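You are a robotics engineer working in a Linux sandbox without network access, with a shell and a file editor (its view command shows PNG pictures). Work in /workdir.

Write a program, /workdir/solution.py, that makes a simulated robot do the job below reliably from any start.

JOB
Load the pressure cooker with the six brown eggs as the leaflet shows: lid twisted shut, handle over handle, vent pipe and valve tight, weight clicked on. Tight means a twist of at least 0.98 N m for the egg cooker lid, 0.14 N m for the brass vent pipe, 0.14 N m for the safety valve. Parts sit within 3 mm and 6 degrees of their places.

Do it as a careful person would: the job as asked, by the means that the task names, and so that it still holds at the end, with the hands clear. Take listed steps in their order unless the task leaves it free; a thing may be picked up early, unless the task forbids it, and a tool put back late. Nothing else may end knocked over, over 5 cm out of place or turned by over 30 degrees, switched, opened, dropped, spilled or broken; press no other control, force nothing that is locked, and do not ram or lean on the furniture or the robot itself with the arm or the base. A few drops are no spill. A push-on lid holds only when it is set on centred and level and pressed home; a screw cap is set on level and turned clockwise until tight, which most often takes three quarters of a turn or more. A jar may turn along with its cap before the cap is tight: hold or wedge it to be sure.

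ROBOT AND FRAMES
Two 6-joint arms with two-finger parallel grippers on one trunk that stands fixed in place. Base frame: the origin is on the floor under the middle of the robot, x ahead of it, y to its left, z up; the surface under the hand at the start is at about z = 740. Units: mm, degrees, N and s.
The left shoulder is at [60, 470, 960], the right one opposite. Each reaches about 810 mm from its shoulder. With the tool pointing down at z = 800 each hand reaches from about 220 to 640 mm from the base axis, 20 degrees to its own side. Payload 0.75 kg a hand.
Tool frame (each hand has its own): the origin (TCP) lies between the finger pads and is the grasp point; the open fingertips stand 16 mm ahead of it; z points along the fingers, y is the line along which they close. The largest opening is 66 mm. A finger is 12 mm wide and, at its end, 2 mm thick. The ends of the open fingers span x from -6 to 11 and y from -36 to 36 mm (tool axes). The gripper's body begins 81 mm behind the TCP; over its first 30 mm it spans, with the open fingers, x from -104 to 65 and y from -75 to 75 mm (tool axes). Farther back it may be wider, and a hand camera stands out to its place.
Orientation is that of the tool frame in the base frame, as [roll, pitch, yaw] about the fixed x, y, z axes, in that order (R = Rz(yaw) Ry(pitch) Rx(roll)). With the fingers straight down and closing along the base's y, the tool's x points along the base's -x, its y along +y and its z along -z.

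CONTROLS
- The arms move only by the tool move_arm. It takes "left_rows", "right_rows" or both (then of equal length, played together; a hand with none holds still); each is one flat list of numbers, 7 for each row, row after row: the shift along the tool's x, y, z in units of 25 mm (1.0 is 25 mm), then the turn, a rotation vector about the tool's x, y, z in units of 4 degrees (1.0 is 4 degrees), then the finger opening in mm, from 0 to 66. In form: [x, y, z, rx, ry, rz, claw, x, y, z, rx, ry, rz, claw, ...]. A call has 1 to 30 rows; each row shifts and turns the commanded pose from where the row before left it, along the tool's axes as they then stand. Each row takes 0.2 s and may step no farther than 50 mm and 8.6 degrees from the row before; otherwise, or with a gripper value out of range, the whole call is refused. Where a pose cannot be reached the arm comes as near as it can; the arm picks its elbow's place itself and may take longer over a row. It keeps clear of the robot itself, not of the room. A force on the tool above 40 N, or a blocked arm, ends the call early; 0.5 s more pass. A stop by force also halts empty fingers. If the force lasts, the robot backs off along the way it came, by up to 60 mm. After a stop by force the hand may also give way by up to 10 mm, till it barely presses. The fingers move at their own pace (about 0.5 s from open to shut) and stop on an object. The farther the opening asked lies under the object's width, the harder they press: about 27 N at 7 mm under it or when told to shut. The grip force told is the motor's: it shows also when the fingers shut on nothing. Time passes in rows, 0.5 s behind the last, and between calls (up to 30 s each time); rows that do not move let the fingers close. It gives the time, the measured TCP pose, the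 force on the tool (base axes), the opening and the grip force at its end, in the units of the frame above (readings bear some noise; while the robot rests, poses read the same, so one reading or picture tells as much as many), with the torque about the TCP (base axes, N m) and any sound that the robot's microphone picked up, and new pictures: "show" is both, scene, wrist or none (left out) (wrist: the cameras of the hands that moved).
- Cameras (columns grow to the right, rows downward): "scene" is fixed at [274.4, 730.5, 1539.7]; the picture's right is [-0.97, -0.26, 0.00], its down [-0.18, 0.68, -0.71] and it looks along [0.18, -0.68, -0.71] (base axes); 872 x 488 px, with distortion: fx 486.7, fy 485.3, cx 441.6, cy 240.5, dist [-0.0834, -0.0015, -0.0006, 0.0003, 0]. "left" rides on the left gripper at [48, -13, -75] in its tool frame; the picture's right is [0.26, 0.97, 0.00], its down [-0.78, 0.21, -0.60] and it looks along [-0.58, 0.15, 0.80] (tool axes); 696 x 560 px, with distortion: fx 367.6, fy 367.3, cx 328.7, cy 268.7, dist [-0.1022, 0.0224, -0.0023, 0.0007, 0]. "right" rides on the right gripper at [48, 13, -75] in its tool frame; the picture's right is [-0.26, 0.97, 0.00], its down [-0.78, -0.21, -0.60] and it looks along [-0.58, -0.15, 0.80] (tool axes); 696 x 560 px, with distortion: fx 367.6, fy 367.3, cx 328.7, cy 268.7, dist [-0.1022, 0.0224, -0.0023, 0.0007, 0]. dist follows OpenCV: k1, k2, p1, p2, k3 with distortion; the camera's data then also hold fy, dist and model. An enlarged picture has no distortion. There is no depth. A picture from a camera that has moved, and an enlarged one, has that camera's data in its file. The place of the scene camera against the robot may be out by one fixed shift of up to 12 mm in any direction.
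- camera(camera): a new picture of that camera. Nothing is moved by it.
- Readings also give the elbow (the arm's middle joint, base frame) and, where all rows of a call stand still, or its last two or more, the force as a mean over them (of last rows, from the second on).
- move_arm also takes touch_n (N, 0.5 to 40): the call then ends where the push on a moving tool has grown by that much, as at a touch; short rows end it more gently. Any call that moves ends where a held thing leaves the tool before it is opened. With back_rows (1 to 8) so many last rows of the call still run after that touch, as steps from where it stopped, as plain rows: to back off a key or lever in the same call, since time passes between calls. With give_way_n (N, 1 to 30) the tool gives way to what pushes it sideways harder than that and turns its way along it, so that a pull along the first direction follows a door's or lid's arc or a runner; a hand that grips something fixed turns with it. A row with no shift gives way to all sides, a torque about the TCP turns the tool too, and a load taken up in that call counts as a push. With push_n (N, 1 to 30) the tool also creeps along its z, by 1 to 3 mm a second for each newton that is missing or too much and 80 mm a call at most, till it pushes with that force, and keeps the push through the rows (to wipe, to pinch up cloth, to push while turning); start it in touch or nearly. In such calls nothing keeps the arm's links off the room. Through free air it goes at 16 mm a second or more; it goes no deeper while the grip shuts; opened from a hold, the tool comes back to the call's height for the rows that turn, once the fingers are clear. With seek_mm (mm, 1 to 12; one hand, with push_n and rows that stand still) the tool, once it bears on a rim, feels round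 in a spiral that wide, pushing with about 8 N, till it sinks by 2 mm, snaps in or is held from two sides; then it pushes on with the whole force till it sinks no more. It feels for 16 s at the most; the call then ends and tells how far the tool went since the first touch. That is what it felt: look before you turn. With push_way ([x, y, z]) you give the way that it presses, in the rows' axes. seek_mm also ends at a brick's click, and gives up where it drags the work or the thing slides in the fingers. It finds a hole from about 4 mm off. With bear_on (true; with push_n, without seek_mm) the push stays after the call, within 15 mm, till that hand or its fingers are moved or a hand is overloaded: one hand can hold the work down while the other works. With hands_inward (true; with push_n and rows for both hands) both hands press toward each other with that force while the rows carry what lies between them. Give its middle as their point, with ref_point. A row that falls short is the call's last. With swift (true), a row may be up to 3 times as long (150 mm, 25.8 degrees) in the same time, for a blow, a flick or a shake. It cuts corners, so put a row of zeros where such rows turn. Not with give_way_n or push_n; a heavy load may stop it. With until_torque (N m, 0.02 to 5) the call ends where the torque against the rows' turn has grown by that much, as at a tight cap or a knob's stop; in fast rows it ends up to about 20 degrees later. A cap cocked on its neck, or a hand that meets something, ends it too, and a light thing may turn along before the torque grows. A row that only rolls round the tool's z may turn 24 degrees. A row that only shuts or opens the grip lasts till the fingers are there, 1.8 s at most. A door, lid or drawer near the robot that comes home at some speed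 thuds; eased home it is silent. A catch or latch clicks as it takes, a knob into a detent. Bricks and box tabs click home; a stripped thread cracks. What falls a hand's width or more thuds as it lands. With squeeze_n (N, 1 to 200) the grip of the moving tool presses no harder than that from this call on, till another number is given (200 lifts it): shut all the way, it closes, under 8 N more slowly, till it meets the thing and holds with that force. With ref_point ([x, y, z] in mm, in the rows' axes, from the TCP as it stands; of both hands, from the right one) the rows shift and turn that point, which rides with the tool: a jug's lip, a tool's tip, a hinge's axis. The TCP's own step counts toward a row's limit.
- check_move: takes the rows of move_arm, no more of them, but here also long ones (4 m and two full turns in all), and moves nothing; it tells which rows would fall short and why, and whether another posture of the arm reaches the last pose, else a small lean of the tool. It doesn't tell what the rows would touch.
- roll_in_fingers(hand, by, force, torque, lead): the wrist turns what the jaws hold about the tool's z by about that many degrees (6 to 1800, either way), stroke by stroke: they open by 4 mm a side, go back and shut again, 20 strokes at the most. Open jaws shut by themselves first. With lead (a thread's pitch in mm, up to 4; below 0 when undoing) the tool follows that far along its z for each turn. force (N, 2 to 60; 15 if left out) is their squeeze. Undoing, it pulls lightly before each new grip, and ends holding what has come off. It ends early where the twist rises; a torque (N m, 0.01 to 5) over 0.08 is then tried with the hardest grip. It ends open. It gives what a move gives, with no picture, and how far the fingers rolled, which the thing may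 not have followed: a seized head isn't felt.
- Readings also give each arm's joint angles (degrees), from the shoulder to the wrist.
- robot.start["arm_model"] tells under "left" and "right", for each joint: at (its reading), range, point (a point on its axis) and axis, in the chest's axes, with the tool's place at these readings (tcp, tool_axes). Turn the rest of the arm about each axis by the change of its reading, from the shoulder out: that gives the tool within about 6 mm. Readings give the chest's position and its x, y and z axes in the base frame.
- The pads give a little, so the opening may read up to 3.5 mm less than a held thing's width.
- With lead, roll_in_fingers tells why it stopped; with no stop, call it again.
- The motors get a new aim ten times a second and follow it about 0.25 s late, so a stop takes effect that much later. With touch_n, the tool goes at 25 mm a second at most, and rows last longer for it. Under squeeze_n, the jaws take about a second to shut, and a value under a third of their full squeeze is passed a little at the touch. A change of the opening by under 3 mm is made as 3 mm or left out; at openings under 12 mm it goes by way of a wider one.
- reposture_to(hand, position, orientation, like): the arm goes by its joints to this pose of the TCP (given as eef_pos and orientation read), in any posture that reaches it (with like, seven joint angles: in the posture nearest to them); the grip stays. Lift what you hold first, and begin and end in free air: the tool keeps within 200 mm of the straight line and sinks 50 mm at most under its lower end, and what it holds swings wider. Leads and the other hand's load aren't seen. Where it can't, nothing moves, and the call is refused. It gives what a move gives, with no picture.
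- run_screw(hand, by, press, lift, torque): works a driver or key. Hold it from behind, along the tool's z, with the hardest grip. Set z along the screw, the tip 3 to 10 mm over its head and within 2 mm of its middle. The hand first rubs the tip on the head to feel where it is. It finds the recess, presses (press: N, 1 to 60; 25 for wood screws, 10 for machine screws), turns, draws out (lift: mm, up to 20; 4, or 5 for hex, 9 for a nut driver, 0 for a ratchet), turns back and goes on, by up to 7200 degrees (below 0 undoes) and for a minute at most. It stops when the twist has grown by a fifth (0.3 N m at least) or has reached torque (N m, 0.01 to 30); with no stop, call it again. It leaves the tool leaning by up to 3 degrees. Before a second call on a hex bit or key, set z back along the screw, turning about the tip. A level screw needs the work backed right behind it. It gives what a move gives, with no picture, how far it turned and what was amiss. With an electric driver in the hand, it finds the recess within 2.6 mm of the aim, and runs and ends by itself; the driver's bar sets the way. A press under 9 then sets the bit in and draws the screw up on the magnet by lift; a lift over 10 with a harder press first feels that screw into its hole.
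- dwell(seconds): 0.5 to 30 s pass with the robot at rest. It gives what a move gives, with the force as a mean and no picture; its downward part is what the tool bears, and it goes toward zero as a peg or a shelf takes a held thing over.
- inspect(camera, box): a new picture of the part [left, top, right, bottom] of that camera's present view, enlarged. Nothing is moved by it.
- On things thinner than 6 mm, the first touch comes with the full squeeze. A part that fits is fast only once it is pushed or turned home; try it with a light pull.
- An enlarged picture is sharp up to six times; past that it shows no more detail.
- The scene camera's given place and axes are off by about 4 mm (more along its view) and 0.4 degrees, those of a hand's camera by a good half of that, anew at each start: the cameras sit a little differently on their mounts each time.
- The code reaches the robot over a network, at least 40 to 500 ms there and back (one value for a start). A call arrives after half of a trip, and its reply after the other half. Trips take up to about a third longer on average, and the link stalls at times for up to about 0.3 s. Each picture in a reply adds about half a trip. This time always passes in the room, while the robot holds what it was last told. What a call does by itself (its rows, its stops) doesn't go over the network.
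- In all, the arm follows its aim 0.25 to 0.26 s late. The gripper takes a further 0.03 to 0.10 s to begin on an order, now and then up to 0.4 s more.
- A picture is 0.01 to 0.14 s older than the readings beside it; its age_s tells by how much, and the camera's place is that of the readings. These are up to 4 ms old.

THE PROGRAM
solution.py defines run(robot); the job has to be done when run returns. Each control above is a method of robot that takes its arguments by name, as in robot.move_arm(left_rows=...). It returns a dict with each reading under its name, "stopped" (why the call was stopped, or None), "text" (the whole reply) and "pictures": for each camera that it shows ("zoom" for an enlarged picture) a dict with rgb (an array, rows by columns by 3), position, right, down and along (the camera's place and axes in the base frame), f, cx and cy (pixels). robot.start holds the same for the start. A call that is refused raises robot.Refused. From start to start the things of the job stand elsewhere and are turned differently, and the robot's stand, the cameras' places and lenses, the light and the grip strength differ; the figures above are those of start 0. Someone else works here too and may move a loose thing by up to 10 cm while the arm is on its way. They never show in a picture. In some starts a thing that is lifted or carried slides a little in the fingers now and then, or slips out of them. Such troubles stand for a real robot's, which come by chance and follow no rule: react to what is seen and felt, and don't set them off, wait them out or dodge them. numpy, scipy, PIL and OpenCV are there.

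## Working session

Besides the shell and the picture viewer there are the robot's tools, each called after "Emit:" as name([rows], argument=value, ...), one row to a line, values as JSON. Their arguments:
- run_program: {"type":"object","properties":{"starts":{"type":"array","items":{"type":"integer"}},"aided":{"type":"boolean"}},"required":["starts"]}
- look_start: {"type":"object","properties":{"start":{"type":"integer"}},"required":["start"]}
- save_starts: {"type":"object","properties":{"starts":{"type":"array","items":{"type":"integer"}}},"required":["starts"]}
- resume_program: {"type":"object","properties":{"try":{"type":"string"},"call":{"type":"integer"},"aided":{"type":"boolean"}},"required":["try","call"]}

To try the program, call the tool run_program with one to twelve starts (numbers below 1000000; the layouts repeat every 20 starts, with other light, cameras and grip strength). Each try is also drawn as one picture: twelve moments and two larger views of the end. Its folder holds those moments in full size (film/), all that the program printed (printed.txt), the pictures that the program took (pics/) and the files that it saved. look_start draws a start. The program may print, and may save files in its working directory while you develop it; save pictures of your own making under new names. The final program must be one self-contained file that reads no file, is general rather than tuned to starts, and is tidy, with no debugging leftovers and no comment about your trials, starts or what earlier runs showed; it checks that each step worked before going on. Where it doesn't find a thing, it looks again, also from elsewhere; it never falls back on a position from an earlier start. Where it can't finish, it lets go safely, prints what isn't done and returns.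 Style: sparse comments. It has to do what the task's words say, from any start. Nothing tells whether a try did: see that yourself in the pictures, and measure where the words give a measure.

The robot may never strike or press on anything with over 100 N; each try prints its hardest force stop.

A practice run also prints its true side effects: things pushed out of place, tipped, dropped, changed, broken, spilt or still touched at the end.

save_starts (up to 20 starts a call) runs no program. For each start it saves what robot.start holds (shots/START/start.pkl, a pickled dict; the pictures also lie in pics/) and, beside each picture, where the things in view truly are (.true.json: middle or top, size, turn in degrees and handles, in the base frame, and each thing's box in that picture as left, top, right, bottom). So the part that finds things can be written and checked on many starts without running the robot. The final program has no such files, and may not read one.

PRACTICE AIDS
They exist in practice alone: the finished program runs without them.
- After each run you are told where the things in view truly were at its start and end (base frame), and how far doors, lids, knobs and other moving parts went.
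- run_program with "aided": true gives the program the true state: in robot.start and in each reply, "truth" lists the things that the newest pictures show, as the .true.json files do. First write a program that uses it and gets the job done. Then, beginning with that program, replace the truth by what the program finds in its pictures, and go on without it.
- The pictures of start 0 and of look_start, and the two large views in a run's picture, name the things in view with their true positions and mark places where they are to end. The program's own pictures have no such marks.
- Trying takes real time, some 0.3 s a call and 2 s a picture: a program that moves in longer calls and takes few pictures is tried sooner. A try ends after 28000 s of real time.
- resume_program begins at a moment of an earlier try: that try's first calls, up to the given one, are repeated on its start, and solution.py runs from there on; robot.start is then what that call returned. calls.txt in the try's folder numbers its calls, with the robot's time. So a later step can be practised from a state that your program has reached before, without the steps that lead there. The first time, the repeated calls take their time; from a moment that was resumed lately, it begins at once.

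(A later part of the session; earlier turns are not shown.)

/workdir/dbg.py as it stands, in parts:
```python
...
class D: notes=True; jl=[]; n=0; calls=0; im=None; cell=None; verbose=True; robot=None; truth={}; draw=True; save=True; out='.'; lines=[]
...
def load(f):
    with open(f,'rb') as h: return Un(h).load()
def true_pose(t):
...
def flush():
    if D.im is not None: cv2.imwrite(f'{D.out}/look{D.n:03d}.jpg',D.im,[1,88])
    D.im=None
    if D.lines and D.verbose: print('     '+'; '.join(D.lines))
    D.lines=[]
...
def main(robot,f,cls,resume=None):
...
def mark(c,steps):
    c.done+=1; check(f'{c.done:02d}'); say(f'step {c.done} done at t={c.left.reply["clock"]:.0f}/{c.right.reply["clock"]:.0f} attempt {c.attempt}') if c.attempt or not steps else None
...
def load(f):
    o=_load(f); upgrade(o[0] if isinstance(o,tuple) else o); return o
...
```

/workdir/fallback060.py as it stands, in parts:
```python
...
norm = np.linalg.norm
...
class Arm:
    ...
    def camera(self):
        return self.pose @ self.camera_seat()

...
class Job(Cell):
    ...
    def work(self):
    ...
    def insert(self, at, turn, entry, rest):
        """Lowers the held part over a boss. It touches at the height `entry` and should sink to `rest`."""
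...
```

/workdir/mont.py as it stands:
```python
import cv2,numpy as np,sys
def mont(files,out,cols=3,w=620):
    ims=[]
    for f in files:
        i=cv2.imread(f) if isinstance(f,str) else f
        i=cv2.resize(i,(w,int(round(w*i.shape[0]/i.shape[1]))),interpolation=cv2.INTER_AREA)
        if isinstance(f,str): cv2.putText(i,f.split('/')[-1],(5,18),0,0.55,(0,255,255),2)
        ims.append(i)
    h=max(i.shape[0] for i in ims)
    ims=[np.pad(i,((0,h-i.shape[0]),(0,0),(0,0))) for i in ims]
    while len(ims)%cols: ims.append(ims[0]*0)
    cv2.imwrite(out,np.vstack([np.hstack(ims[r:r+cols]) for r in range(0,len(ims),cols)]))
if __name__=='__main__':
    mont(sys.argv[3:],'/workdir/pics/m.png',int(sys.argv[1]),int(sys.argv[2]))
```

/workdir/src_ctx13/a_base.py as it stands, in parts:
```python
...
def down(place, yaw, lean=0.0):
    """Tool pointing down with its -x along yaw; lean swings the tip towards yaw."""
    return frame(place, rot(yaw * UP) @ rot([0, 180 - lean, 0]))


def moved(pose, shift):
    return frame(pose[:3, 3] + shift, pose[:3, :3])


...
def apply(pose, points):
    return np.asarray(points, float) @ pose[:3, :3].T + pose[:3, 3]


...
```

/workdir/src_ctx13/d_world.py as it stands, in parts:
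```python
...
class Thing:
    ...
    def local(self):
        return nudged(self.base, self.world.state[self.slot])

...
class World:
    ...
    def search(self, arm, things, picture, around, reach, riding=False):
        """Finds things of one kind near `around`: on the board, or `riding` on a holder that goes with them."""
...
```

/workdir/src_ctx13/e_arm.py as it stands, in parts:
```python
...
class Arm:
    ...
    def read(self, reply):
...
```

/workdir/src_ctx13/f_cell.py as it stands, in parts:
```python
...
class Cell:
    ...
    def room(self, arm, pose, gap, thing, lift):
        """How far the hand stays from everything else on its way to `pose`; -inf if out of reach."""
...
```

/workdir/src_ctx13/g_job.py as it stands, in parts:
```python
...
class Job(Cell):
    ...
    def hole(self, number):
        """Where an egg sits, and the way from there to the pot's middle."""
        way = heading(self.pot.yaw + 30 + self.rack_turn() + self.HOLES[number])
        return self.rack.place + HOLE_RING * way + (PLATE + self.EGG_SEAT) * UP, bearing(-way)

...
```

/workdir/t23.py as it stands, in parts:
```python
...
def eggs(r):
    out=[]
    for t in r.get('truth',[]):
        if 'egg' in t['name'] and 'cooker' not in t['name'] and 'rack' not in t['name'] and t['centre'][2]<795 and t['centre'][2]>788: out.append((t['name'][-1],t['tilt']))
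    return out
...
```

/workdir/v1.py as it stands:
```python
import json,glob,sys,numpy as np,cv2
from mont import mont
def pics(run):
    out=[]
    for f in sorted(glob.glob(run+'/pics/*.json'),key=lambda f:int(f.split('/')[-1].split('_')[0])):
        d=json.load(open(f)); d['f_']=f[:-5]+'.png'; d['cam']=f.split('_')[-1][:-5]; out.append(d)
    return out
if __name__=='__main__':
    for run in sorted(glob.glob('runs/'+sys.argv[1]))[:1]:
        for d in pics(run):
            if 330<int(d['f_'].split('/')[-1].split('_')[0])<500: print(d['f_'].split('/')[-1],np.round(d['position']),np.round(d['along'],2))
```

```bash
cd /workdir; grep -n "EGG\|HOLE\|PLATE\|FINGER\|def on_finger\|def hand_points" -A0 src/b_shapes.py; sed -n '/^FINGER_EDGES/,$p' src/b_shapes.py | head -60
```

```text
78:FLOOR, PLATE, HOLE_RING, KNOB_TOP = 4.0, 18.0, 58.0, 90.0
--
81:EGG_RISE = np.linspace(-1.45, 1.45, 21)
--
89:RACK = [Solid(lathe([(88, PLATE), (88, PLATE - 2)], 96), True),
--
91:        Solid(lathe([(4, PLATE), (4, 73)], 12), True, drawn=False),
--
93:        *[Wire(lathe([(16.7, PLATE + 0.1)], at=HOLE_RING * heading(a))) for a in range(0, 360, 60)]]
--
98:EGG = [Solid(lathe(zip(21.5 * np.cos(EGG_RISE) * (1 - 0.08 * np.sin(EGG_RISE)), 28 * np.sin(EGG_RISE)), 32), True)]
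--
111:FINGER_EDGES = np.array([[(13.3, 13.1, -8.9), (8.2, 2.5, 16.2)], [(6.9, 0.2, 17.5), (-0.8, 0, 17.1)],
--
113:FINGER_BULK = [np.array([(7.9, 0, 17.6), (7.9, 1.9, 17.6), (-1.7, 0, 17.1), (-32, 8, -68), (-30, 80, -68),
--
119:def on_finger(points, side, gap):
--
123:def hand_points(gap):
FINGER_EDGES = np.array([[(13.3, 13.1, -8.9), (8.2, 2.5, 16.2)], [(6.9, 0.2, 17.5), (-0.8, 0, 17.1)],
                         [(-2.6, 0.25, 14.6), (-19.2, 4.75, -32.5)]])
FINGER_BULK = [np.array([(7.9, 0, 17.6), (7.9, 1.9, 17.6), (-1.7, 0, 17.1), (-32, 8, -68), (-30, 80, -68),
                         (19, 6, -45), (14.5, 16, -15)]),
               np.array([(x, y, z) for x, z in ((14, -22), (18, -28), (19, -40), (-20, -55), (0, -22))
                         for y in (7, 42)], float)]


def on_finger(points, side, gap):
    return (points + [0, gap / 2, 0]) * [1, side, 1]


def hand_points(gap):
    """Points that outline the gripper, for keeping it clear of things."""
    finger = np.array([(x, y, 17.6 - back) for back in range(0, 96, 6)
                       for x in np.linspace(max(-1.7 - 0.35 * back, -27), min(7.9 + 0.24 * back, 24), 3)
                       for y in (0.1 * back, min(2.6 + 0.42 * back, 32))])
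    rail = [(x, y, z) for x in (-25, 25) for y in range(-75, 76, 25) for z in (-81, -111)]
    cameras = [(x, y, z) for x in (-104, -78, -52, 45, 65) for y in (-28, 0, 28) for z in (-78, -111)]
    wrist = lathe([(45, z) for z in range(-130, -251, -30)], 8)
    return np.vstack([on_finger(finger, 1, gap), on_finger(finger, -1, gap), rail, cameras, wrist])


def outline(shape, eye, spacing):
    """The edges seen from `eye`: points, tangents, which of them are centred, and the angle between them."""
    ends = [piece.edges(eye) for piece in shape]
    owner = np.concatenate([np.full(len(a), k) for k, (a, _) in enumerate(ends)])
    start, end = (np.vstack(e) for e in zip(*ends))
    along, rays = end - start, (start + end) / 2 - eye
    lengths = norm(np.cross(along, rays), axis=1) / (rays ** 2).sum(1) + 1e-12
    total = np.r_[0, np.cumsum(lengths)]
    spacing = min(spacing, total[-1] / 90)
    marks = np.arange(0, total[-1], spacing)
    edge = np.minimum(np.searchsorted(total, marks, 'right') - 1, len(lengths) - 1)
    points = start[edge] + along[edge] * ((marks - total[edge]) / lengths[edge])[:, None]
    shown = np.ones(len(points), bool)
    for k, piece in enumerate(shape):
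        if isinstance(piece, Solid):
            shown &= ~piece.hides(eye, points) | (owner[edge] == k)
    edge = edge[shown]
    centred = np.array([piece.centred for piece in shape])[owner[edge]]
    return points[shown], along[edge] / norm(along[edge], axis=1)[:, None], centred, spacing
```

```bash
cd /workdir; cat > eggtest.py <<'E'
import sys; sys.path.insert(0,'/workdir')
from dbg import *
def mark2(c,steps):
    flush()
    r=D.robot.camera(camera='scene'); T=[(p,t) for t in r['truth'] for n,p,a in [true_pose(t)] if n=='egg']
    print('   TILTS',c.done+1,[min(T,key=lambda x:norm(x[0]-e.place))[1]['tilt'] if T and min(norm(x[0]-e.place) for x in T)<15 else None for e in c.eggs])
    mark(c,steps)
Job.mark=mark2
def f(c): c.upto=9; c.work()
def run(robot): main(robot,f,Job)
E
cp eggtest.py solution.py
```

```text
(no output)
```

Emit:
run_program(starts=[82,87,62,64], aided=true)

```text
start 82: the program ran to its end; ended at 441 s after 376 calls; force stops 0; side effects: none; picture: runs/061_start82/film.png
truly, at the start (base frame, mm): egg rack middle [570.0, -275.0, 797.0], turned -90.0 degrees; brown egg middle [433.0, -270.0, 785.0], turned -90.0 degrees; brown egg middle [433.0, -335.0, 785.0], turned -90.0 degrees; brown egg middle [433.0, -400.0, 785.0], turned -90.0 degrees; brown egg middle [371.0, -270.0, 785.0], turned -90.0 degrees; brown egg middle [371.0, -335.0, 785.0], turned -90.0 degrees; brown egg middle [371.0, -400.0, 785.0], turned -90.0 degrees; egg cooker lid middle [502.0, 236.0, 779.0], turned -55.0 degrees; brass vent pipe middle [380.0, 370.0, 777.0], turned -90.0 degrees; safety valve middle [380.0, 305.0, 768.0], turned -90.0 degrees; whistle weight middle [380.0, 240.0, 770.0], turned -90.0 degrees; egg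 cooker pot middle [508.0, -51.0, 802.0], turned -50.0 degrees; cooker parts board middle [500.0, -20.0, 754.0], turned -90.0 degrees
truly, at the end (base frame, mm): egg rack middle [442.0, -121.0, 801.0], turned -104.0 degrees; brown egg middle [428.0, -177.0, 791.0], turned 40.0 degrees; brown egg middle [497.0, -105.0, 791.0], turned -43.0 degrees; brown egg middle [400.0, -81.0, 791.0], turned -82.0 degrees; brown egg middle [484.0, -161.0, 791.0], turned 108.0 degrees; brown egg middle [455.0, -64.0, 791.0], turned -88.0 degrees; brown egg middle [386.0, -137.0, 791.0], turned -57.0 degrees; egg cooker lid middle [502.0, 236.0, 779.0], turned -55.0 degrees; brass vent pipe middle [380.0, 370.0, 777.0], turned -90.0 degrees; safety valve middle [380.0, 305.0, 768.0], turned -90.0 degrees; whistle weight middle [380.0, 240.0, 770.0], turned -90.0 degrees; egg cooker pot middle [409.0, -155.0, 802.0], turned -44.0 degrees
step 9 done at t=428/428 attempt 0
calls 376 looks 60 cpu 34 wall 490

start 87: the program ran to its end; ended at 657 s after 518 calls; force stops 0; side effects: none; picture: runs/061_start87/film.png
truly, at the start (base frame, mm): egg rack middle [570.0, -275.0, 797.0], turned -90.0 degrees; brown egg middle [433.0, -270.0, 785.0], turned -90.0 degrees; brown egg middle [433.0, -335.0, 785.0], turned -90.0 degrees; brown egg middle [433.0, -400.0, 785.0], turned -90.0 degrees; brown egg middle [371.0, -270.0, 785.0], turned -90.0 degrees; brown egg middle [371.0, -335.0, 785.0], turned -90.0 degrees; brown egg middle [371.0, -400.0, 785.0], turned -90.0 degrees; egg cooker lid middle [502.0, 236.0, 779.0], turned -55.0 degrees; brass vent pipe middle [380.0, 370.0, 777.0], turned -90.0 degrees; safety valve middle [380.0, 305.0,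 768.0], turned -90.0 degrees; whistle weight middle [380.0, 240.0, 770.0], turned -90.0 degrees; egg cooker pot middle [508.0, -51.0, 802.0], turned -50.0 degrees; cooker parts board middle [500.0, -20.0, 754.0], turned -90.0 degrees
truly, at the end (base frame, mm): egg rack middle [445.0, -116.0, 801.0], turned -105.0 degrees; brown egg middle [430.0, -172.0, 791.0], turned 41.0 degrees; brown egg middle [501.0, -101.0, 791.0], turned -45.0 degrees; brown egg middle [404.0, -75.0, 791.0], turned -81.0 degrees; brown egg middle [486.0, -157.0, 791.0], turned 80.0 degrees; brown egg middle [460.0, -60.0, 791.0], turned -90.0 degrees; brown egg middle [389.0, -131.0, 791.0], turned -56.0 degrees; egg cooker lid middle [502.0, 236.0, 779.0], turned -55.0 degrees; brass vent pipe middle [380.0, 370.0, 777.0], turned -90.0 degrees; safety valve middle [380.0, 305.0, 768.0], turned -90.0 degrees; whistle weight middle [380.0, 240.0, 770.0], turned -90.0 degrees; egg cooker pot middle [411.0, -149.0, 802.0], turned -45.0 degrees
[398] Again: the egg does not go into its hole
[430] twins [0.91, -0.11, 0.49, -0.52] [[-0.0, 0.01, 1.0], [0.0, -0.01, -1.0], [-0.56, -0.17, 0.81], [0.56, 0.17, -0.81]]
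[489] Again: the load has been set right and needs another look
step 9 done at t=642/642 attempt 2
calls 518 looks 82 cpu 47 wall 671

start 62: the program ran to its end; ended at 467 s after 383 calls; force stops 0; side effects: none; picture: runs/061_start62/film.png
truly, at the start (base frame, mm): egg rack middle [570.0, -275.0, 797.0], turned -90.0 degrees; brown egg middle [433.0, -270.0, 785.0], turned -90.0 degrees; brown egg middle [433.0, -335.0, 785.0], turned -90.0 degrees; brown egg middle [433.0, -400.0, 785.0], turned -90.0 degrees; brown egg middle [371.0, -270.0, 785.0], turned -90.0 degrees; brown egg middle [371.0, -335.0, 785.0], turned -90.0 degrees; brown egg middle [371.0, -400.0, 785.0], turned -90.0 degrees; egg cooker lid middle [502.0, 236.0, 779.0], turned -55.0 degrees; brass vent pipe middle [380.0, 370.0, 777.0], turned -90.0 degrees; safety valve middle [380.0, 305.0, 768.0], turned -90.0 degrees; whistle weight middle [380.0, 240.0, 770.0], turned -90.0 degrees; egg cooker pot middle [508.0, -51.0, 802.0], turned -50.0 degrees; cooker parts board middle [500.0, -20.0, 754.0], turned -90.0 degrees
truly, at the end (base frame, mm): egg rack middle [443.0, -112.0, 801.0], turned -104.0 degrees; brown egg middle [429.0, -169.0, 791.0], turned 40.0 degrees; brown egg middle [499.0, -97.0, 791.0], turned -44.0 degrees; brown egg middle [402.0, -72.0, 791.0], turned -82.0 degrees; brown egg middle [485.0, -153.0, 791.0], turned 108.0 degrees; brown egg middle [458.0, -56.0, 791.0], turned -89.0 degrees; brown egg middle [387.0, -128.0, 791.0], turned -57.0 degrees; egg cooker lid middle [502.0, 236.0, 779.0], turned -55.0 degrees; brass vent pipe middle [380.0, 370.0, 777.0], turned -90.0 degrees; safety valve middle [380.0, 305.0, 768.0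], turned -90.0 degrees; whistle weight middle [380.0, 240.0, 770.0], turned -90.0 degrees; egg cooker pot middle [410.0, -149.0, 802.0], turned -44.0 degrees
step 9 done at t=454/454 attempt 0
calls 383 looks 60 cpu 33 wall 490

start 64: the program ran to its end; ended at 429 s after 382 calls; force stops 0; side effects: none; picture: runs/061_start64/film.png
truly, at the start (base frame, mm): egg rack middle [570.0, -275.0, 797.0], turned -90.0 degrees; brown egg middle [433.0, -270.0, 785.0], turned -90.0 degrees; brown egg middle [433.0, -335.0, 785.0], turned -90.0 degrees; brown egg middle [433.0, -400.0, 785.0], turned -90.0 degrees; brown egg middle [371.0, -270.0, 785.0], turned -90.0 degrees; brown egg middle [371.0, -335.0, 785.0], turned -90.0 degrees; brown egg middle [371.0, -400.0, 785.0], turned -90.0 degrees; egg cooker lid middle [502.0, 237.0, 779.0], turned -55.0 degrees; brass vent pipe middle [380.0, 370.0, 777.0], turned -90.0 degrees; safety valve middle [380.0, 305.0, 768.0], turned -90.0 degrees; whistle weight middle [380.0, 240.0, 770.0], turned -90.0 degrees; egg cooker pot middle [508.0, -51.0, 802.0], turned -50.0 degrees; cooker parts board middle [500.0, -20.0, 754.0], turned -90.0 degrees
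truly, at the end (base frame, mm): egg rack middle [445.0, -113.0, 801.0], turned -105.0 degrees; brown egg middle [430.0, -169.0, 791.0], turned 41.0 degrees; brown egg middle [501.0, -98.0, 791.0], turned -46.0 degrees; brown egg middle [404.0, -72.0, 791.0], turned -81.0 degrees; brown egg middle [486.0, -154.0, 791.0], turned 123.0 degrees; brown egg middle [460.0, -57.0, 791.0], turned -87.0 degrees; brown egg middle [389.0, -127.0, 791.0], turned -57.0 degrees; egg cooker lid middle [502.0, 237.0, 779.0], turned -55.0 degrees; brass vent pipe middle [380.0, 370.0, 777.0], turned -90.0 degrees; safety valve middle [380.0, 305.0, 768.0], turned -90.0 degrees; whistle weight middle [380.0, 240.0, 770.0], turned -90.0 degrees; egg cooker pot middle [410.0, -147.0, 802.0], turned -45.0 degrees
step 9 done at t=417/417 attempt 0
calls 382 looks 60 cpu 30 wall 460
```

```bash
cd /workdir; for s in 82 87 62 64; do echo == $s; grep TILTS runs/061_start$s/log.txt | tr -d '\n' | sed 's/   TILTS/ |/g'; echo; done; python3 - <<'E'
import re
L=open('/workdir/runs/061_start87/log.txt').read().split('\n')
i=[k for k,l in enumerate(L) if 'checkpoint 04' in l][0]; j=[k for k,l in enumerate(L) if 'checkpoint 05' in l][0]
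print('\n'.join(l[:210] for l in L[i+14:j]))
E
```

```text
== 82
 | 1 [0, 0, 0, 0, 0, 0] | 2 [0, 0, 0, 0, 0, 0] | 3 [0, 0, 0, 0, 0, 0] | 4 [0, 2, 0, 0, 0, 0] | 5 [0, 2, 2, 0, 0, 0] | 6 [0, 2, 2, 1, 0, 0] | 7 [0, 1, 1, 1, 1, 0] | 8 [0, 1, 1, 1, 1, 2] | 9 [0, 1, 1, 1, 1, 2]
== 87
 | 1 [0, 0, 0, 0, 0, 0] | 2 [0, 0, 0, 0, 0, 0] | 3 [0, 0, 0, 0, 0, 0] | 4 [0, 2, 0, 0, 0, 0] | 5 [0, 2, 2, 0, 0, 0] | 6 [0, 2, 2, 0, 0, 0] | 7 [0, 2, 2, 0, 5, 0] | 8 [0, 2, 2, 0, 5, 1] | 9 [0, 2, 1, 0, 1, 1]
== 62
 | 1 [0, 0, 0, 0, 0, 0] | 2 [0, 0, 0, 0, 0, 0] | 3 [1, 0, 0, 0, 0, 0] | 4 [1, 1, 0, 0, 0, 0] | 5 [1, 1, 0, 0, 0, 0] | 6 [1, 1, 0, 0, 0, 0] | 7 [1, 1, 0, 0, 2, 0] | 8 [1, 1, 0, 0, 2, 2] | 9 [1, 1, 0, 0, 2, 2]
== 64
 | 1 [0, 0, 0, 0, 0, 0] | 2 [0, 0, 0, 0, 0, 0] | 3 [0, 0, 0, 0, 0, 0] | 4 [0, 2, 0, 0, 0, 0] | 5 [0, 2, 1, 0, 0, 0] | 6 [0, 2, 1, 1, 0, 0] | 7 [0, 1, 1, 1, 2, 0] | 8 [0, 1, 1, 1, 2, 0] | 9 [0, 1, 1, 1, 2, 0]
   [191] r n1 at [ 434.9 -398.5  794.3] lag [-0.  -0.5  1.1  0.  -0.1  0.2] F [ 5.6  1.2 -3.4] M [0.04, -0.04, 0.01] gap 59.8
   [192] r fingers 0 {'squeeze_n': 8} gap 41.8 force 7.7 at [ 434.7 -398.7  794.4]
   [193] r fingers 0 {} gap 41.8 force 8.1 at [ 434.6 -398.7  794.5]
   NOTE gripped: egg est [ 433.2 -396.7  785.2] yaw 1.0 tilt 0.0 [-0. -0.] | true [ 433. -400.  786.] yaw 0 tilt 1 z [757.0, 814.0] 
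   [195] r n5 at [ 437.  -399.5  839.1] lag [-2.4  0.8  0.4  0.2  0.3  0.3] F [-1.5 -0.7 -6.2] M [0.09, -0.06, 0.05] gap 41.8
  look 36 [196] right at [ 437.  -399.5  839.1]
     egg 0.92/1/66 [ 1.  -0.1 10.3] t8.0; egg 0.85/0/90
   NOTE lifted: egg est [ 435.4 -397.6  829.2] yaw 0.6 tilt 0.6 [ 0.1 -0.6] | true [ 436. -401.  831.] yaw 0 tilt 1 z [802.0, 859.0] 
   [198] r n6 at [ 436.5 -401.5  910.2] lag [ 0.4  2.  -0.3  0.3 -0.   0.3] F [-0.7 -0.8 -4.6] M [0.09, -0.04, 0.09] gap 41.8
   [199] r n15 at [405.  -76.7 908.6] lag [-0.8  2.4  1.3  0.5 -0.   0.2] F [-8.3 -8.1 -1.1] M [0.05, -0.09, 0.1] gap 41.8
   [200] r n1 at [405.8 -75.  901.3] lag [-1.6  0.7 -0.3 -0.1  0.3 -0. ] F [1.4 0.6 2.5] M [-0.1, 0.0, -0.04] gap 41.8
  look 37 [201] right at [405.8 -75.  901.3]
     egg 0.86/0/66 [ 0.9 -0.1 10.4] t7.5; pot 0.94/0/219 [ 442.8 -113.3  751.9] 225.0; rack 0.91/0/134 [ 443.  -113.7  755.8] 14.8; egg 0.89/0/49
   [202] r n5 at [403.8 -74.3 857.2] lag [ 0.2  0.1 -1.1  0.2  0.3 -0.1] F [0.7 2.  2.8] M [-0.11, 0.05, -0.05] gap 41.8
  look 38 [203] right at [403.8 -74.3 857.2]
     egg 0.85/0/66 [ 0.8 -0.2 10.4] t7.4; pot 0.95/0/244 [ 442.8 -113.3  751.9] 225.0; rack 0.89/1/152 [ 443.1 -113.7  755.9] 14.8; egg 0.80/2/24; egg 0.88/1/54
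   NOTE over room 3.7 [ 0.8 -0.2 10.4]: egg est [402.  -72.7 846.6] yaw 9.7 tilt 1.3 [ 0.6 -1.1] | true [403. -75. 847.] yaw 0 tilt 1 z [819.0, 875.0] 
   [205] r n2 at [402.5 -72.8 848.1] lag [ 1.5 -1.4  1.2 -0.1 -0.  -0.2] F [0.7 1.1 1.8] M [-0.1, 0.02, -0.03] gap 41.8 supp -0.4
   [206] r n2 at [403.4 -73.3 842.2] lag [ 0.6 -0.9 -0.6 -0.1 -0.  -0.3] F [-0.2  1.9  2.4] M [-0.1, 0.05, -0.11] gap 41.8 supp 0.2
   [207] r n3 at [404.1 -74.6 833.7] lag [-0.1  0.4  0.3  0.  -0.1  0. ] F [0.9 0.8 1.9] M [-0.11, 0.03, -0.04] gap 41.8 supp -0.1
   [208] r n2 at [404.1 -74.7 825.7] lag [-0.1  0.5  0.7  0.  -0.1  0.2] F [1.4 0.8 1.7] M [-0.06, -0.01, -0.02] gap 41.8 supp -0.2
   [209] r n2 at [403.9 -75.2 818.4] lag [ 0.1  1.   0.5  0.1 -0.3  0. ] F [-0.8 -0.1  1.9] M [-0.14, 0.02, -0.05] gap 41.8 supp 0.0
   [210] r n2 at [403.4 -74.4 812.2] lag [ 0.6  0.3 -0.9  0.1 -0.2  0.1] F [-0.6 -0.5  2.4] M [-0.07, 0.1, -0.06] gap 41.8 supp 0.4
   [211] r n2 at [403.8 -74.1 807.8] lag [ 0.2 -0.1 -0.5  0.1 -0.1  0.1] F [ 0.2 -0.1  1.6] M [-0.05, 0.08, -0.09] gap 41.8
   [212] r n1 at [403.5 -74.4 804.4] lag [ 0.4  0.2  0.9  0.1 -0.1 -0. ] F [-1.5 -1.3  1.8] M [-0.06, 0.1, -0.07] gap 41.8 supp -0.1
   [213] r n1 at [404.6 -73.6 804. ] lag [-0.6 -0.6 -1.2 -0.1  0.1  0. ] F [-0.3  0.5  1.9] M [-0.04, 0.07, -0.12] gap 41.8 supp 0.0
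   [214] r n1 at [404.5 -74.  800.6] lag [-0.5 -0.2 -0.3  0.   0.2  0.1] F [1.4 0.7 1.6] M [-0.09, 0.12, -0.14] gap 41.8 supp -0.3
   NOTE set down [ 0.5  0.2 -0.7]: egg est [402.7 -72.4 790.4] yaw 9.3 tilt 1.5 [ 0.8 -1.3] | true [404. -75. 792.] yaw 0 tilt 1 z [764.0, 821.0] 
   [216] r fingers 48 {} gap 47.9 force 0 at [404.4 -74.2 800.3]
   [217] r n4 at [405.4 -73.2 814.6] lag [-1.4 -1.1  0.7 -0.1  0.3  0.3] F [-0.7 -1.9 -4.1] M [0.07, -0.04, 0.0] gap 47.9
   [218] r n11 at [405.7 -73.2 898.7] lag [-0.3  0.   1.   0.   0.1 -0.4] F [ 0.   0.1 -4.1] M [0.08, -0.04, 0.09] gap 47.9
  look 39 [219] right at [405.7 -73.2 898.7]
     pot 0.95/1/232 [ 442.6 -113.1  751.9] 225.0; rack 0.95/0/150 [ 442.8 -113.6  755.9] 14.9; egg 0.77/0/37; egg 0.91/0/90; egg 0.94/2/90
   NOTE left True [-0.1 -0.6 -1.6]: egg est [401.8 -73.1 789.4] yaw 9.4 tilt 2.2 [-1.1  1.8] | true [403. -76. 791.] yaw 0 tilt 2 z [762.0, 820.0] 
   TILTS 5 [0, 2, 2, 0, 0, 0]
```

```bash
cd /workdir; python3 - <<'E'
import re
L=open('/workdir/runs/061_start87/log.txt').read().split('\n')
i=[k for k,l in enumerate(L) if 'checkpoint 06' in l][0]; j=[k for k,l in enumerate(L) if 'checkpoint 07' in l][0]
print('\n'.join(l[:190] for l in L[j-20:j]))
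print('......')
i=[k for k,l in enumerate(L) if 'checkpoint 08' in l][0]; j=[k for k,l in enumerate(L) if 'does not go into' in l][0]
print('\n'.join(l[:200] for l in L[i+12:j+1]))
E
```

```text
   NOTE over room 2.4 [ 0.7 -0.2 11.2]: egg est [458.  -58.7 846.1] yaw 1.7 tilt 1.2 [-0.3 -1.2] | true [459. -62. 846.] yaw 0 tilt 0 z [818.0, 874.0] 
   [294] r n2 at [457.4 -59.5 849.2] lag [ 0.8 -0.9  0.4 -0.3  0.1  0. ] F [1.2 2.1 3.1] M [-0.12, 0.03, -0.05] gap 41.8 supp 1.3
   [295] r n2 at [457.  -59.7 842.7] lag [ 1.1 -0.6 -0.6 -0.3  0.1 -0.2] F [0.8 1.6 2.2] M [-0.07, 0.02, -0.08] gap 41.8 supp 0.2
   [296] r n3 at [456.4 -60.9 831. ] lag [ 1.8  0.6  3.5  0.4 -0.5 -0.2] F [-8.9 -8.9 -0.4] M [-0.03, 0.09, 0.07] gap 41.8 supp -2.3
   [297] r n2 at [457.7 -61.1 825.3] lag [ 0.4  0.8  1.7  0.1 -0.  -0.1] F [1.9 2.6 1.2] M [-0.03, 0.08, 0.01] gap 41.8 supp -0.7
   [298] r n2 at [458.1 -60.9 819. ] lag [ 0.1  0.6  0.4  0.2 -0.  -0.1] F [-2.1 -2.7  1.8] M [-0.06, 0.11, 0.02] gap 41.8 supp -0.1
   [299] r n2 at [458.7 -60.5 812.6] lag [-0.6  0.2 -0.7  0.2 -0.   0.1] F [-1.1 -0.1  1.4] M [-0.08, 0.08, 0.02] gap 41.8 supp -0.5
   [300] r n2 at [458.7 -59.4 809.2] lag [-0.6 -1.  -1.3 -0.2  0.1 -0. ] F [-0.2  1.2  1.9] M [-0.05, 0.06, -0.07] gap 41.8
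   [301] r n1 at [458.  -60.  807.1] lag [ 0.1 -0.4  0.8 -0.2 -0.  -0. ] F [1.3 2.6 2.3] M [-0.12, 0.01, -0.08] gap 41.8
   [302] r n1 at [458.4 -61.9 804.5] lag [-0.3  1.6  0.5  0.3  0.2 -0.2] F [-4.7 -3.3  0.7] M [0.09, -0.04, 0.01] gap 41.8 supp -1.2
   [303] r n1 at [458.8 -60.  803.7] lag [-0.6 -0.3 -0.7 -0.3  0.1  0. ] F [-3.7 -2.5  1.6] M [-0.09, 0.06, 0.04] gap 41.8 supp -0.3
   [304] r n1 at [458.8 -59.6 802.7] lag [-0.6 -0.7 -1.8 -0.2  0.1  0. ] F [-9.3 -8.8  0.5] M [0.02, -0.07, 0.04] gap 41.8 supp -1.4
   NOTE set down [0.6 0.7 0.8]: egg est [459.3 -57.1 791.7] yaw 1.9 tilt 1.7 [-0.5 -1.6] | true [461. -60. 793.] yaw 0 tilt 0 z [765.0, 821.0] 
   [306] r fingers 48 {} gap 47.6 force 0 at [458.6 -59.7 802.8]
   [307] r n4 at [457.8 -61.4 811.1] lag [ 0.4  1.1  4.8  0.3 -0.2  0. ] F [-0.4 -0.8 -4.6] M [0.07, -0.02, 0.06] gap 47.6
   [308] r n11 at [457.  -61.2 896.4] lag [ 0.7 -0.2 -0.3 -0.  -0.2  0. ] F [-0.1  0.1 -3.8] M [0.04, -0.06, 0.09] gap 47.6
  look 51 [309] right at [457.  -61.2 896.4]
     pot 0.94/0/263 [ 443.4 -113.2  751.8] 225.1; rack 0.92/0/130 [ 443.5 -113.8  755.7] 14.9; egg 0.85/0/33; egg 0.88/1/42; egg 0.75/1/91; egg 0.91/0/69; egg 0.86/2/64; egg 0.94/3/90
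   NOTE left True [-0.7 -0.4 -0.2]: egg est [457.6 -58.  790.7] yaw 1.8 tilt 1.1 [-1.1  0.3] | true [459. -61. 791.] yaw 0 tilt 5 z [761.0, 822.0] 
   TILTS 7 [0, 2, 2, 0, 5, 0]
......
   NOTE checked True [-0.3  0.   0.3]: egg est [402.2 -72.8 791.2] yaw 9.4 tilt 0.7 [-0.7  0.2] | true [403. -76. 791.] yaw 0 tilt 2 z [762.0, 820.0] 
   NOTE checked True [-0.3 -0.2 -0.1]: egg est [ 484.  -155.2  790.8] yaw 170.3 tilt 1.8 [1.8 0. ] | true [ 485. -158.  791.] yaw 0 tilt 0 z [763.0, 819.0] 
   NOTE checked True [-0.6 -0.3 -0.1]: egg est [457.9 -58.2 790.9] yaw 1.5 tilt 5.3 [-4.6 -2.5] | true [459. -61. 791.] yaw 0 tilt 5 z [761.0, 822.0] 
   NOTE checked True [-0.2  0.2 -0. ]: egg est [ 387.1 -128.7  791. ] yaw 33.9 tilt 2.8 [-2. -2.] | true [ 388. -132.  791.] yaw 0 tilt 1 z [763.0, 820.0] 
   NOTE checked [0.3 0.5 4. ] 0.3: rack est [ 443.4 -114.   755.8] yaw 14.9 tilt 0.1 [-0.1  0. ] | true [ 444. -117.  756.] yaw 255 tilt 0 z [756.0, 846.0] 
   NOTE checked: pot est [ 443.3 -113.4  751.8] yaw 224.6 tilt 0.0 [-0.  0.] | true [ 443.3 -115.7  752. ] yaw 225 tilt 0 z [752.0, 852.0] 
   [368] r n6 at [456.2 -61.4 888.1] lag [ 1.   0.3  2.4  0.3 -0.3  0.1] F [10.6 10.9 -0.8] M [-0.14, -0.02, 0.11] gap 65.6
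   [369] r n1 at [456.3 -61.1 885.9] lag [ 0.9  0.1  0.2 -0.3  0.   0.3] F [10.  11.5 -0.1] M [-0.13, 0.03, -0.07] gap 65.6
  look 61 [370] right at [456.3 -61.1 885.9]
     pot 0.91/1/285 [ 443.3 -113.4  751.8] 224.6; rack 0.85/1/105 [ 443.4 -113.9  755.8] 14.9; egg 0.79/0/60; egg 0.91/1/59; egg 0.92/2/80; egg 0.89/0/68; egg 0.89/3/74; egg 0.94/2/90
   [371] r n3 at [456.6 -60.9 844.6] lag [ 0.6 -0.2  1.3 -0.1 -0.1 -0.1] F [0.5 0.4 1.8] M [-0.09, 0.04, -0.06] gap 50.7
  look 62 [372] right at [456.6 -60.9 844.6]
     pot 0.81/3/261 [ 443.3 -113.3  751.8] 224.6; rack 0.86/2/119 [ 443.4 -113.8  755.8] 14.9; egg 0.85/2/35; egg 0.87/2/73; egg 0.82/0/55; egg 0.81/1/41; egg 0.93/1/90
   [373] r n2 at [456.9 -61.3 836.3] lag [ 0.3  0.2  0.3 -0.1  0.   0.1] F [-0.4  0.3  2.6] M [-0.06, 0.09, -0.09] gap 47.6 supp -0.1
   [374] r n2 at [457.4 -61.3 829.6] lag [-0.1  0.3 -0.2 -0.1  0.  -0. ] F [-2.1 -1.7  2.4] M [0.08, -0.01, -0.16] gap 47.6 supp -0.3
   [375] r n2 at [457.4 -62.  822. ] lag [-0.2  1.   0.3  0.3 -0.1 -0.1] F [-1.3 -1.8  2.5] M [-0.01, 0.1, -0.1] gap 47.6 supp -0.1
   [376] r n2 at [458.1 -61.5 816.4] lag [-0.9  0.4 -1.3  0.1  0.1 -0. ] F [0.7 1.1 3.1] M [-0.03, 0.11, -0.04] gap 47.6 supp 0.2
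   [377] r n3 at [457.7 -60.7 807.3] lag [-0.4 -0.3  0.7 -0.2  0.1  0. ] F [2.5 2.6 2.4] M [-0.11, 0.07, -0.08] gap 47.6 supp -0.5
   [378] r n2 at [457.8 -60.8 801.4] lag [-0.5 -0.3 -0.4 -0.2  0.1  0.1] F [2.6 0.5 2.3] M [-0.13, 0.03, -0.05] gap 47.6 supp -0.3
   [379] r fingers 0 {'squeeze_n': 8} gap 41.8 force 7.6 at [456.4 -62.  798.5]
   [380] r fingers 0 {} gap 41.8 force 7.4 at [456.4 -62.  798.5]
   NOTE gripped: egg est [458.  -58.3 790.7] yaw 1.4 tilt 4.8 [-4.3 -2. ] | true [458. -61. 791.] yaw 0 tilt 5 z [761.0, 821.0] 
   [382] r n5 at [455.3 -62.7 841. ] lag [ 1.1  0.8  2.6  0.3 -0.4  0. ] F [ 0.9 -0.3 -5.4] M [0.08, -0.01, 0.07] gap 41.8
  look 63 [383] right at [455.3 -62.7 841. ]
     egg 0.88/2/66 [ 2.1 -0.2  9.7] t6.6; pot 0.89/2/236 [ 443.3 -113.3  751.8] 224.7; rack 0.87/1/135 [ 443.4 -113.8  755.8] 14.9; egg 0.80/2/24; egg 0.88/0/46; egg 0.80/0/53
   NOTE lifted: egg est [456.2 -59.4 832.6] yaw 1.5 tilt 5.8 [-5.2 -2.5] | true [457. -62. 834.] yaw 0 tilt 5 z [804.0, 864.0] 
   [385] r n2 at [458.8 -59.5 855.3] lag [-0.1 -1.3  0.1  0.1  0.   0.2] F [-10.6 -10.   -1.3] M [0.01, -0.1, 0.09] gap 41.8
  look 64 [386] right at [458.8 -59.5 855.3]
     egg 0.84/0/63 [ 2.  -0.3  9.7] t6.4; pot 0.90/0/272 [ 443.4 -113.3  751.8] 224.7; rack 0.81/1/112 [ 443.4 -113.8  755.9] 14.9; egg 0.82/1/33; egg 0.78/1/57; egg 0.88/0/52
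   NOTE over room -0.3 [ 2.  -0.3  9.7]: egg est [458.5 -56.4 845.7] yaw 1.6 tilt 0.4 [-0.3 -0.2] | true [460. -59. 847.] yaw 0 tilt 1 z [818.0, 875.0] 
   [388] r n2 at [458.4 -60.9 847. ] lag [ 0.4  0.1  0.7 -0.   0.  -0. ] F [-2.1 -1.7  1.4] M [-0.01, -0.1, -0.09] gap 41.8 supp -0.3
   [389] r n2 at [458.6 -60.9 839.7] lag [ 0.2  0.1  0.5  0.1 -0.2  0. ] F [-2.6 -0.9  0.8] M [-0.11, 0.02, -0.05] gap 41.8 supp -0.8
   [390] r n2 at [459.1 -60.6 833.1] lag [-0.3 -0.1 -0.3  0.1 -0.1  0.2] F [-1.3 -1.4  1.3] M [-0.1, 0.02, -0.07] gap 41.8 supp -0.1
   [391] r n2 at [459.4 -60.7 826.1] lag [-0.6 -0.1 -0.7 -0.1  0.1  0.2] F [1.  2.2 1.6] M [-0.11, 0.01, -0.05] gap 41.8 supp 0.0
   [392] r n3 at [459.3 -60.7 818.4] lag [-0.4 -0.1 -0.4 -0.1  0.1 -0.1] F [0.6 0.6 1.7] M [-0.08, 0.09, -0.1] gap 41.8 supp 0.1
   [393] r n2 at [458.7 -61.5 810.9] lag [ 0.1  0.7 -0.3 -0.1  0.1  0. ] F [0.5 1.5 1.2] M [-0.12, 0.03, -0.06] gap 41.8 supp -0.4
   [394] r n2 at [458.3 -61.8 807.1] lag [ 0.5  1.  -0.6  0.2 -0.3  0. ] F [-14.1 -13.7   3.3] M [0.19, -0.41, -0.11] gap 41.5
   [395] r n1 at [458.7 -61.3 807. ] lag [ 0.1  0.5 -0.5  0.1 -0.1  0. ] F [-4.3 -4.   3.6] M [0.05, -0.2, -0.21] gap 41.8
   [396] r n1 at [459.5 -60.7 806.5] lag [-0.7 -0.1 -2.  -0.2  0.1  0. ] F [0.7 0.7 6.8] M [0.41, -0.68, -0.26] gap 41.5 supp 5.2
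   NOTE set down [0.7 0.1 6. ]: egg est [459.2 -57.8 797. ] yaw 1.8 tilt 0.2 [-0.1 -0.2] | true [460. -60. 798.] yaw 0 tilt 2 z [769.0, 827.0] 
  look 65 [398] right at [459.5 -60.7 806.5]
     egg 0.86/1/64 [ 1.9 -0.2 10.1] t6.0; pot 0.91/7/126 [ 443.5 -113.1  751.7] 224.7; rack 0.86/3/84 [ 443.7 -113.6  755.8] 14.9; egg 0.85/0/42; egg 0.65/0/40
Again: the egg does not go into its hole
```

```bash
cd /workdir; python3 - <<'E'
from v1 import pics
import numpy as np
print('; '.join(f"{d['f_'].split('/')[-1][:5]} {np.round(d['position']).astype(int).tolist()}" for d in pics('runs/060_start86') if 475<int(d['f_'].split('/')[-1].split('_')[0])))
E
cat > t40.py <<'E'
import sys,glob,re
from dbg import *
for run in ('061_start82','061_start87'):
  for k in range(6):
    L=open(f'runs/{run}/log.txt').read().split('\n')
    idx=[i for i,l in enumerate(L) if 'NOTE over room' in l][k]
    n=[int(re.search(r'look (\d+)',l)[1]) for l in L[:idx] if l.startswith('  look')][-1]
    c=load(f'runs/{run}/look{n:03d}.pkl')[0]; arm=c.right; egg=c.eggs[k]
    place,yaw=c.hole(k); pose=down([0,0,0],yaw,c.EGG_LEAN); pose=moved(pose,place-apply(pose,egg.local[:3,3]))
    print(run,k,[round(float(c.room(arm,pose,g,c.rack,0)),1) for g in (48,50,52,54,56,58)])
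E
python3 t40.py
python3 - <<'E'
import glob,re,numpy as np
r=[]
for f in glob.glob('/workdir/runs/0[56]*/log.txt')+glob.glob('/workdir/runs/04[69]*/log.txt'):
    L=open(f).read().split('\n')
    for i,l in enumerate(L):
        m=re.search(r'NOTE over room (\S+)',l)
        if m:
            nx=next((x for x in L[i+1:i+40] if 'NOTE left' in x or 'Again' in x),'')
            t=re.search(r'true.*tilt (\d+)',nx)
            r.append((float(m[1]),nx[:45] if 'Again' in nx else t and int(t[1])))
r.sort(key=lambda x:x[0]); print(len(r)); print(r[:32])
E
```

```text
481_l [346, 335, 944]; 483_l [346, 335, 904]; 502_l [288, 386, 1083]; 503_z [289, 386, 1083]; 505_l [410, 597, 1059]; 506_z [410, 597, 1059]; 511_l [346, 338, 946]; 513_l [348, 336, 904]; 523_l [347, 336, 898]; 526_l [453, 52, 1034]; 528_l [452, 50, 1002]; 539_l [476, 83, 976]; 543_l [441, 47, 978]; 552_l [442, 47, 975]; 561_l [442, 46, 974]; 582_l [420, 144, 1047]; 586_l [347, 271, 943]; 588_l [346, 272, 903]; 598_l [348, 272, 899]; 602_l [465, 110, 1032]; 604_l [469, 102, 1005]; 622_l [338, 267, 913]; 624_l [339, 266, 888]; 642_l [288, 335, 1084]; 643_z [289, 335, 1084]; 645_l [440, 528, 1058]; 646_z [440, 528, 1058]; 651_l [344, 269, 944]; 653_l [346, 272, 903]; 663_l [347, 271, 899]; 667_l [466, 111, 1029]; 669_l [465, 115, 1005]; 680_l [486, 148, 976]; 685_l [455, 108, 978]; 695_l [451, 111, 974]; 704_l [451, 111, 974]; 716_l [402, 198, 1048]; 719_l [334, 293, 921]; 721_l [334, 293, 882]; 731_l [337, 294, 876]; 734_l [360, 92, 1048]; 736_l [358, 93, 1020]; 755_l [389, 124, 1053]; 767_l [392, 125, 1087]
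061_start82 0 [1.4, 0.8, 0.3, 0.3, 0.3, -0.2]
061_start82 1 [5.1, 4.5, 3.9, 3.2, 2.6, 1.9]
061_start82 2 [2.7, 2.1, 1.5, 1.1, 1.1, 0.9]
061_start82 3 [1.6, 1.1, 0.6, 0.2, -0.2, -0.5]
061_start82 4 [0.4, -0.1, -0.6, -1.0, -1.4, -1.8]
061_start82 5 [2.0, 1.9, 1.7, 1.3, 0.9, 0.5]
061_start87 0 [4.7, 4.1, 3.5, 2.8, 2.2, 1.5]
061_start87 1 [3.0, 2.4, 1.7, 1.1, 1.0, 1.0]
061_start87 2 [3.8, 3.2, 2.5, 1.9, 1.3, 0.8]
061_start87 3 [1.9, 1.3, 0.8, 0.8, 0.8, 0.7]
061_start87 4 [2.2, 1.7, 1.3, 0.9, 0.5, 0.1]
061_start87 5 [1.6, 1.0, 0.4, -0.2, -0.3, -0.3]
159
[(-inf, 'Again: the egg sits badly in the fingers'), (-6.7, 'Again: the egg sits badly in the fingers'), (-4.6, 'Again: the egg sits badly in the fingers'), (-2.5, 'Again: the egg sits badly in the fingers'), (-1.6, 'Again: the egg sits badly in the fingers'), (-1.4, 'Again: the egg sits badly in the fingers'), (-0.7, 'Again: the egg does not go into its hole'), (-0.3, 'Again: the egg does not go into its hole'), (0.2, 'Again: the egg does not go into its hole'), (0.3, 1), (0.6, 1), (0.8, 'Again: the egg does not go into its hole'), (1.0, 1), (1.0, 3), (1.1, 2), (1.2, 4), (1.2, 1), (1.3, 1), (1.3, 0), (1.3, 1), (1.3, 0), (1.3, 0), (1.4, 1), (1.4, 1), (1.4, 4), (1.4, 0), (1.4, 1), (1.4, 0), (1.5, 1), (1.5, 1), (1.6, 9), (1.6, 3)]
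```

```bash
cd /workdir; for f in $(grep -l "slipped out" runs/0[3-5]*/log.txt | grep -v 059_ | head -20); do echo "== $f"; grep -m1 -B3 "Again: .*slipped out" $f | cut -c1-200; done 2>/dev/null | head -70
```

```text
== runs/030_start26/log.txt
== runs/034_start29/log.txt
   NOTE lifted: vent pipe est [377.7 370.8 804.7] yaw 4.3 tilt 0.4 [-0.4  0.2] | true [382. 369. 805.] yaw 0 tilt 0 z [797.0, 839.0] 
   [567] move_arm {} | stopped in row 10 (left hand): the held thing left the tool; the commanded pose is now the measured one | heard: thud / stopped in row 10 (left hand): the held thing left the to
   [567] l n10 at [379.  377.  938.6] lag [-1.4  0.2 -1.1  0.2  0.2  0. ] F [ 1.8 -0.1  0.3] M [-0.05, -0.02, -0.08] gap 0.0
Again: the vent pipe slipped out
== runs/035_start29/log.txt
   NOTE lifted: vent pipe est [377.8 371.5 804.2] yaw 359.3 tilt 0.2 [-0.  -0.2] | true [382. 370. 805.] yaw 0 tilt 0 z [797.0, 839.0] 
   [567] move_arm {} | stopped in row 10 (left hand): the held thing left the tool; the commanded pose is now the measured one | heard: thud / stopped in row 10 (left hand): the held thing left the to
   [567] l n10 at [378.5 376.8 938.2] lag [-2.2  0.  -0.6 -0.1  0.1  0.1] F [ 1.2 -0.1 -0.2] M [-0.05, -0.05, -0.09] gap 0.0
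Again: the vent pipe slipped out
== runs/036_start34/log.txt
     egg 0.91/5/72 [ 1.9 -0.2 21.1] t2.9; pot 0.92/8/264 [ 442.2 -115.6  751.7] 222.4; rack 0.94/6/158 [ 441.3 -115.1  755.7] 12.1; egg 0.79/1/28; egg 0.79/3/42
   [189] move_arm {} | stopped in row 4 (right hand): the held thing left the tool; the commanded pose is now the measured one | stopped in row 4 (right hand): the held thing left the tool; the comman
   [189] r n4 at [ 496.6 -104.8  867.7] lag [ 0.1 -0.   2.2  0.3 -0.3 -0.1] F [2.1 0.3 2.2] M [0.03, -0.01, 0.11] gap 31.2
Again: the egg slipped out
== runs/056_start69/log.txt
   NOTE gripped: lid est [544.1 272.5 752. ] yaw 215.3 tilt 0.0 [-0. -0.] | true [549.9 269.6 752. ] yaw 215 tilt 0 z [752.0, 806.0] 
   [385] move_arm {} | stopped in row 6 (left hand): the held thing left the tool; the commanded pose is now the measured one | stopped in row 6 (left hand): the held thing left the tool; the commande
   [385] l n16 at [491.6 235.3 848.2] lag [-0.2  0.1  0.4  0.   0.2 -0.1] F [ 3.8 -2.   0.6] M [0.11, 0.06, 0.03] gap 0.0
Again: the lid slipped out
== runs/058_start69/log.txt
   NOTE gripped: lid est [544.2 272.5 752. ] yaw 215.3 tilt 0.0 [-0. -0.] | true [549.9 269.6 752. ] yaw 215 tilt 0 z [752.0, 806.0] 
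   [385] move_arm {} | stopped in row 6 (left hand): the held thing left the tool; the commanded pose is now the measured one | stopped in row 6 (left hand): the held thing left the tool; the commande
   [385] l n16 at [491.4 233.6 847.9] lag [ 0.4  0.1  1.   0.1 -0.2 -0.1] F [ 2.8 -1.6  0.8] M [0.13, 0.03, 0.02] gap 0.0
Again: the lid slipped out
```

```bash
cd /workdir; cat runs/059_start72/printed.txt | cut -c1-200 | tail -8; ls runs/059_start72/*.jpg | tail -3; grep -n "found\|cannot be taken" runs/059_start72/log.txt | cut -c1-220; cat sliptest.py; cat res.sh; python3 mont.py 2 700 $(ls runs/059_start72/*.jpg | tail -3 | head -2) $(ls runs/059_start72/*.jpg | tail -1) $(ls runs/059_start72/film/* | tail -1)
```

```text
[241] DROP egg 8 at [397.0, -254.1, 908.5] [([442.0, -118.0, 801.0], 0), ([406.0, -231.0, 781.0], 38), ([502.0, 237.0, 779.0], 0), ([410.0, -154.0, 802.0], 0)]
[242] Again: the egg slipped out
[254] twins [0.94, -0.17, 0.46, 0.45] [[0.24, 0.53, 0.81], [-0.24, -0.53, -0.81], [-0.59, -0.76, 0.26], [0.59, 0.76, -0.26]]
[255] Stopped: the fallen egg cannot be taken. Not done: egg 4 into the rack, egg 5 into the rack, egg 6 into the rack, checking rack and eggs
calls 262 looks 45 cpu 26 wall 416
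runs/059_start72/look043.jpg
runs/059_start72/look044.jpg
runs/059_start72/look045.jpg
304:   NOTE found: egg est [ 406.7 -230.4  781.9] yaw 76.4 tilt 33.7 [14.9 28.1] | true [ 406. -231.  781.] yaw 0 tilt 38 z [741.0, 820.0] 
305:Stopped: the fallen egg cannot be taken. Not done: egg 4 into the rack, egg 5 into the rack, egg 6 into the rack, checking rack and eggs
import sys; sys.path.insert(0,'/workdir')
from dbg import *
class Slip:
    def __init__(s,r,plan): s.r=r; s.start=r.start; s.Refused=r.Refused; s.plan=plan; s.count=0; s.last=None
    def __getattr__(s,n): return getattr(s.r,n)
    def move_arm(s,**k):
        side='left' if 'left_rows' in k else 'right'; c=D.cell; arm=getattr(c,side); key=arm.load and c.parts.index(arm.load)
        if key in s.plan:
            if s.last is not arm.load: s.count=0; s.last=arm.load
            rows=k[side+'_rows']; n=len(rows)//7
            if s.count+n>=s.plan[key]:
                m=max(1,s.plan.pop(key)-s.count); rows=rows[:7*m]; rows[-1]=min(66,arm.gap+8)
                s.r.move_arm(**{side+'_rows':rows+[0,0,0,0,0,0,rows[-1]]}); r=dict(s.r.move_arm(**{side+'_rows':[0,0,0,0,0,0,rows[-1]]*2})); D.calls+=2
                t=s.r.camera(camera='scene')['truth']
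                r['stopped']='test drop'; arm.held_gap=99
                say(f'[{D.calls}] DROP {arm.load.name} {key} at {r[side+"_eef_pos"]}',[(x['centre'],x['tilt']) for x in t if arm.load.name.split()[-1] in x['name'] and (x['tilt']>3 or 'brown' not in x['name'])]); return r
            s.count+=n
        return s.r.move_arm(**k)
def run(robot):
    rng=np.random.default_rng(int(abs(robot.start['left_eef_pos'][0])*10+abs(robot.start['right_eef_pos'][2])*10))
    plan={2:int(rng.integers(5,30))} if rng.random()<.4 else {}
    plan[3+int(rng.integers(0,3))]=int(rng.integers(4,32)); plan[6+int(rng.integers(0,3))]=int(rng.integers(4,32))
    Job.upto=9; main(Slip(robot,plan),Job.work,Job)
#!/bin/bash
# res.sh RUN CK [job expr] : makes solution.py resume from a checkpoint
cat > solution.py <<F
import sys; sys.path.insert(0,'/workdir')
from dbg import *
def run(robot): main(robot,${3:-Job.work},Job,'/workdir/runs/$1/ck_$2.pkl')
F
python3 -c "
from dbg import *
print('call',load('/workdir/runs/$1/ck_$2.pkl')[1])"
```

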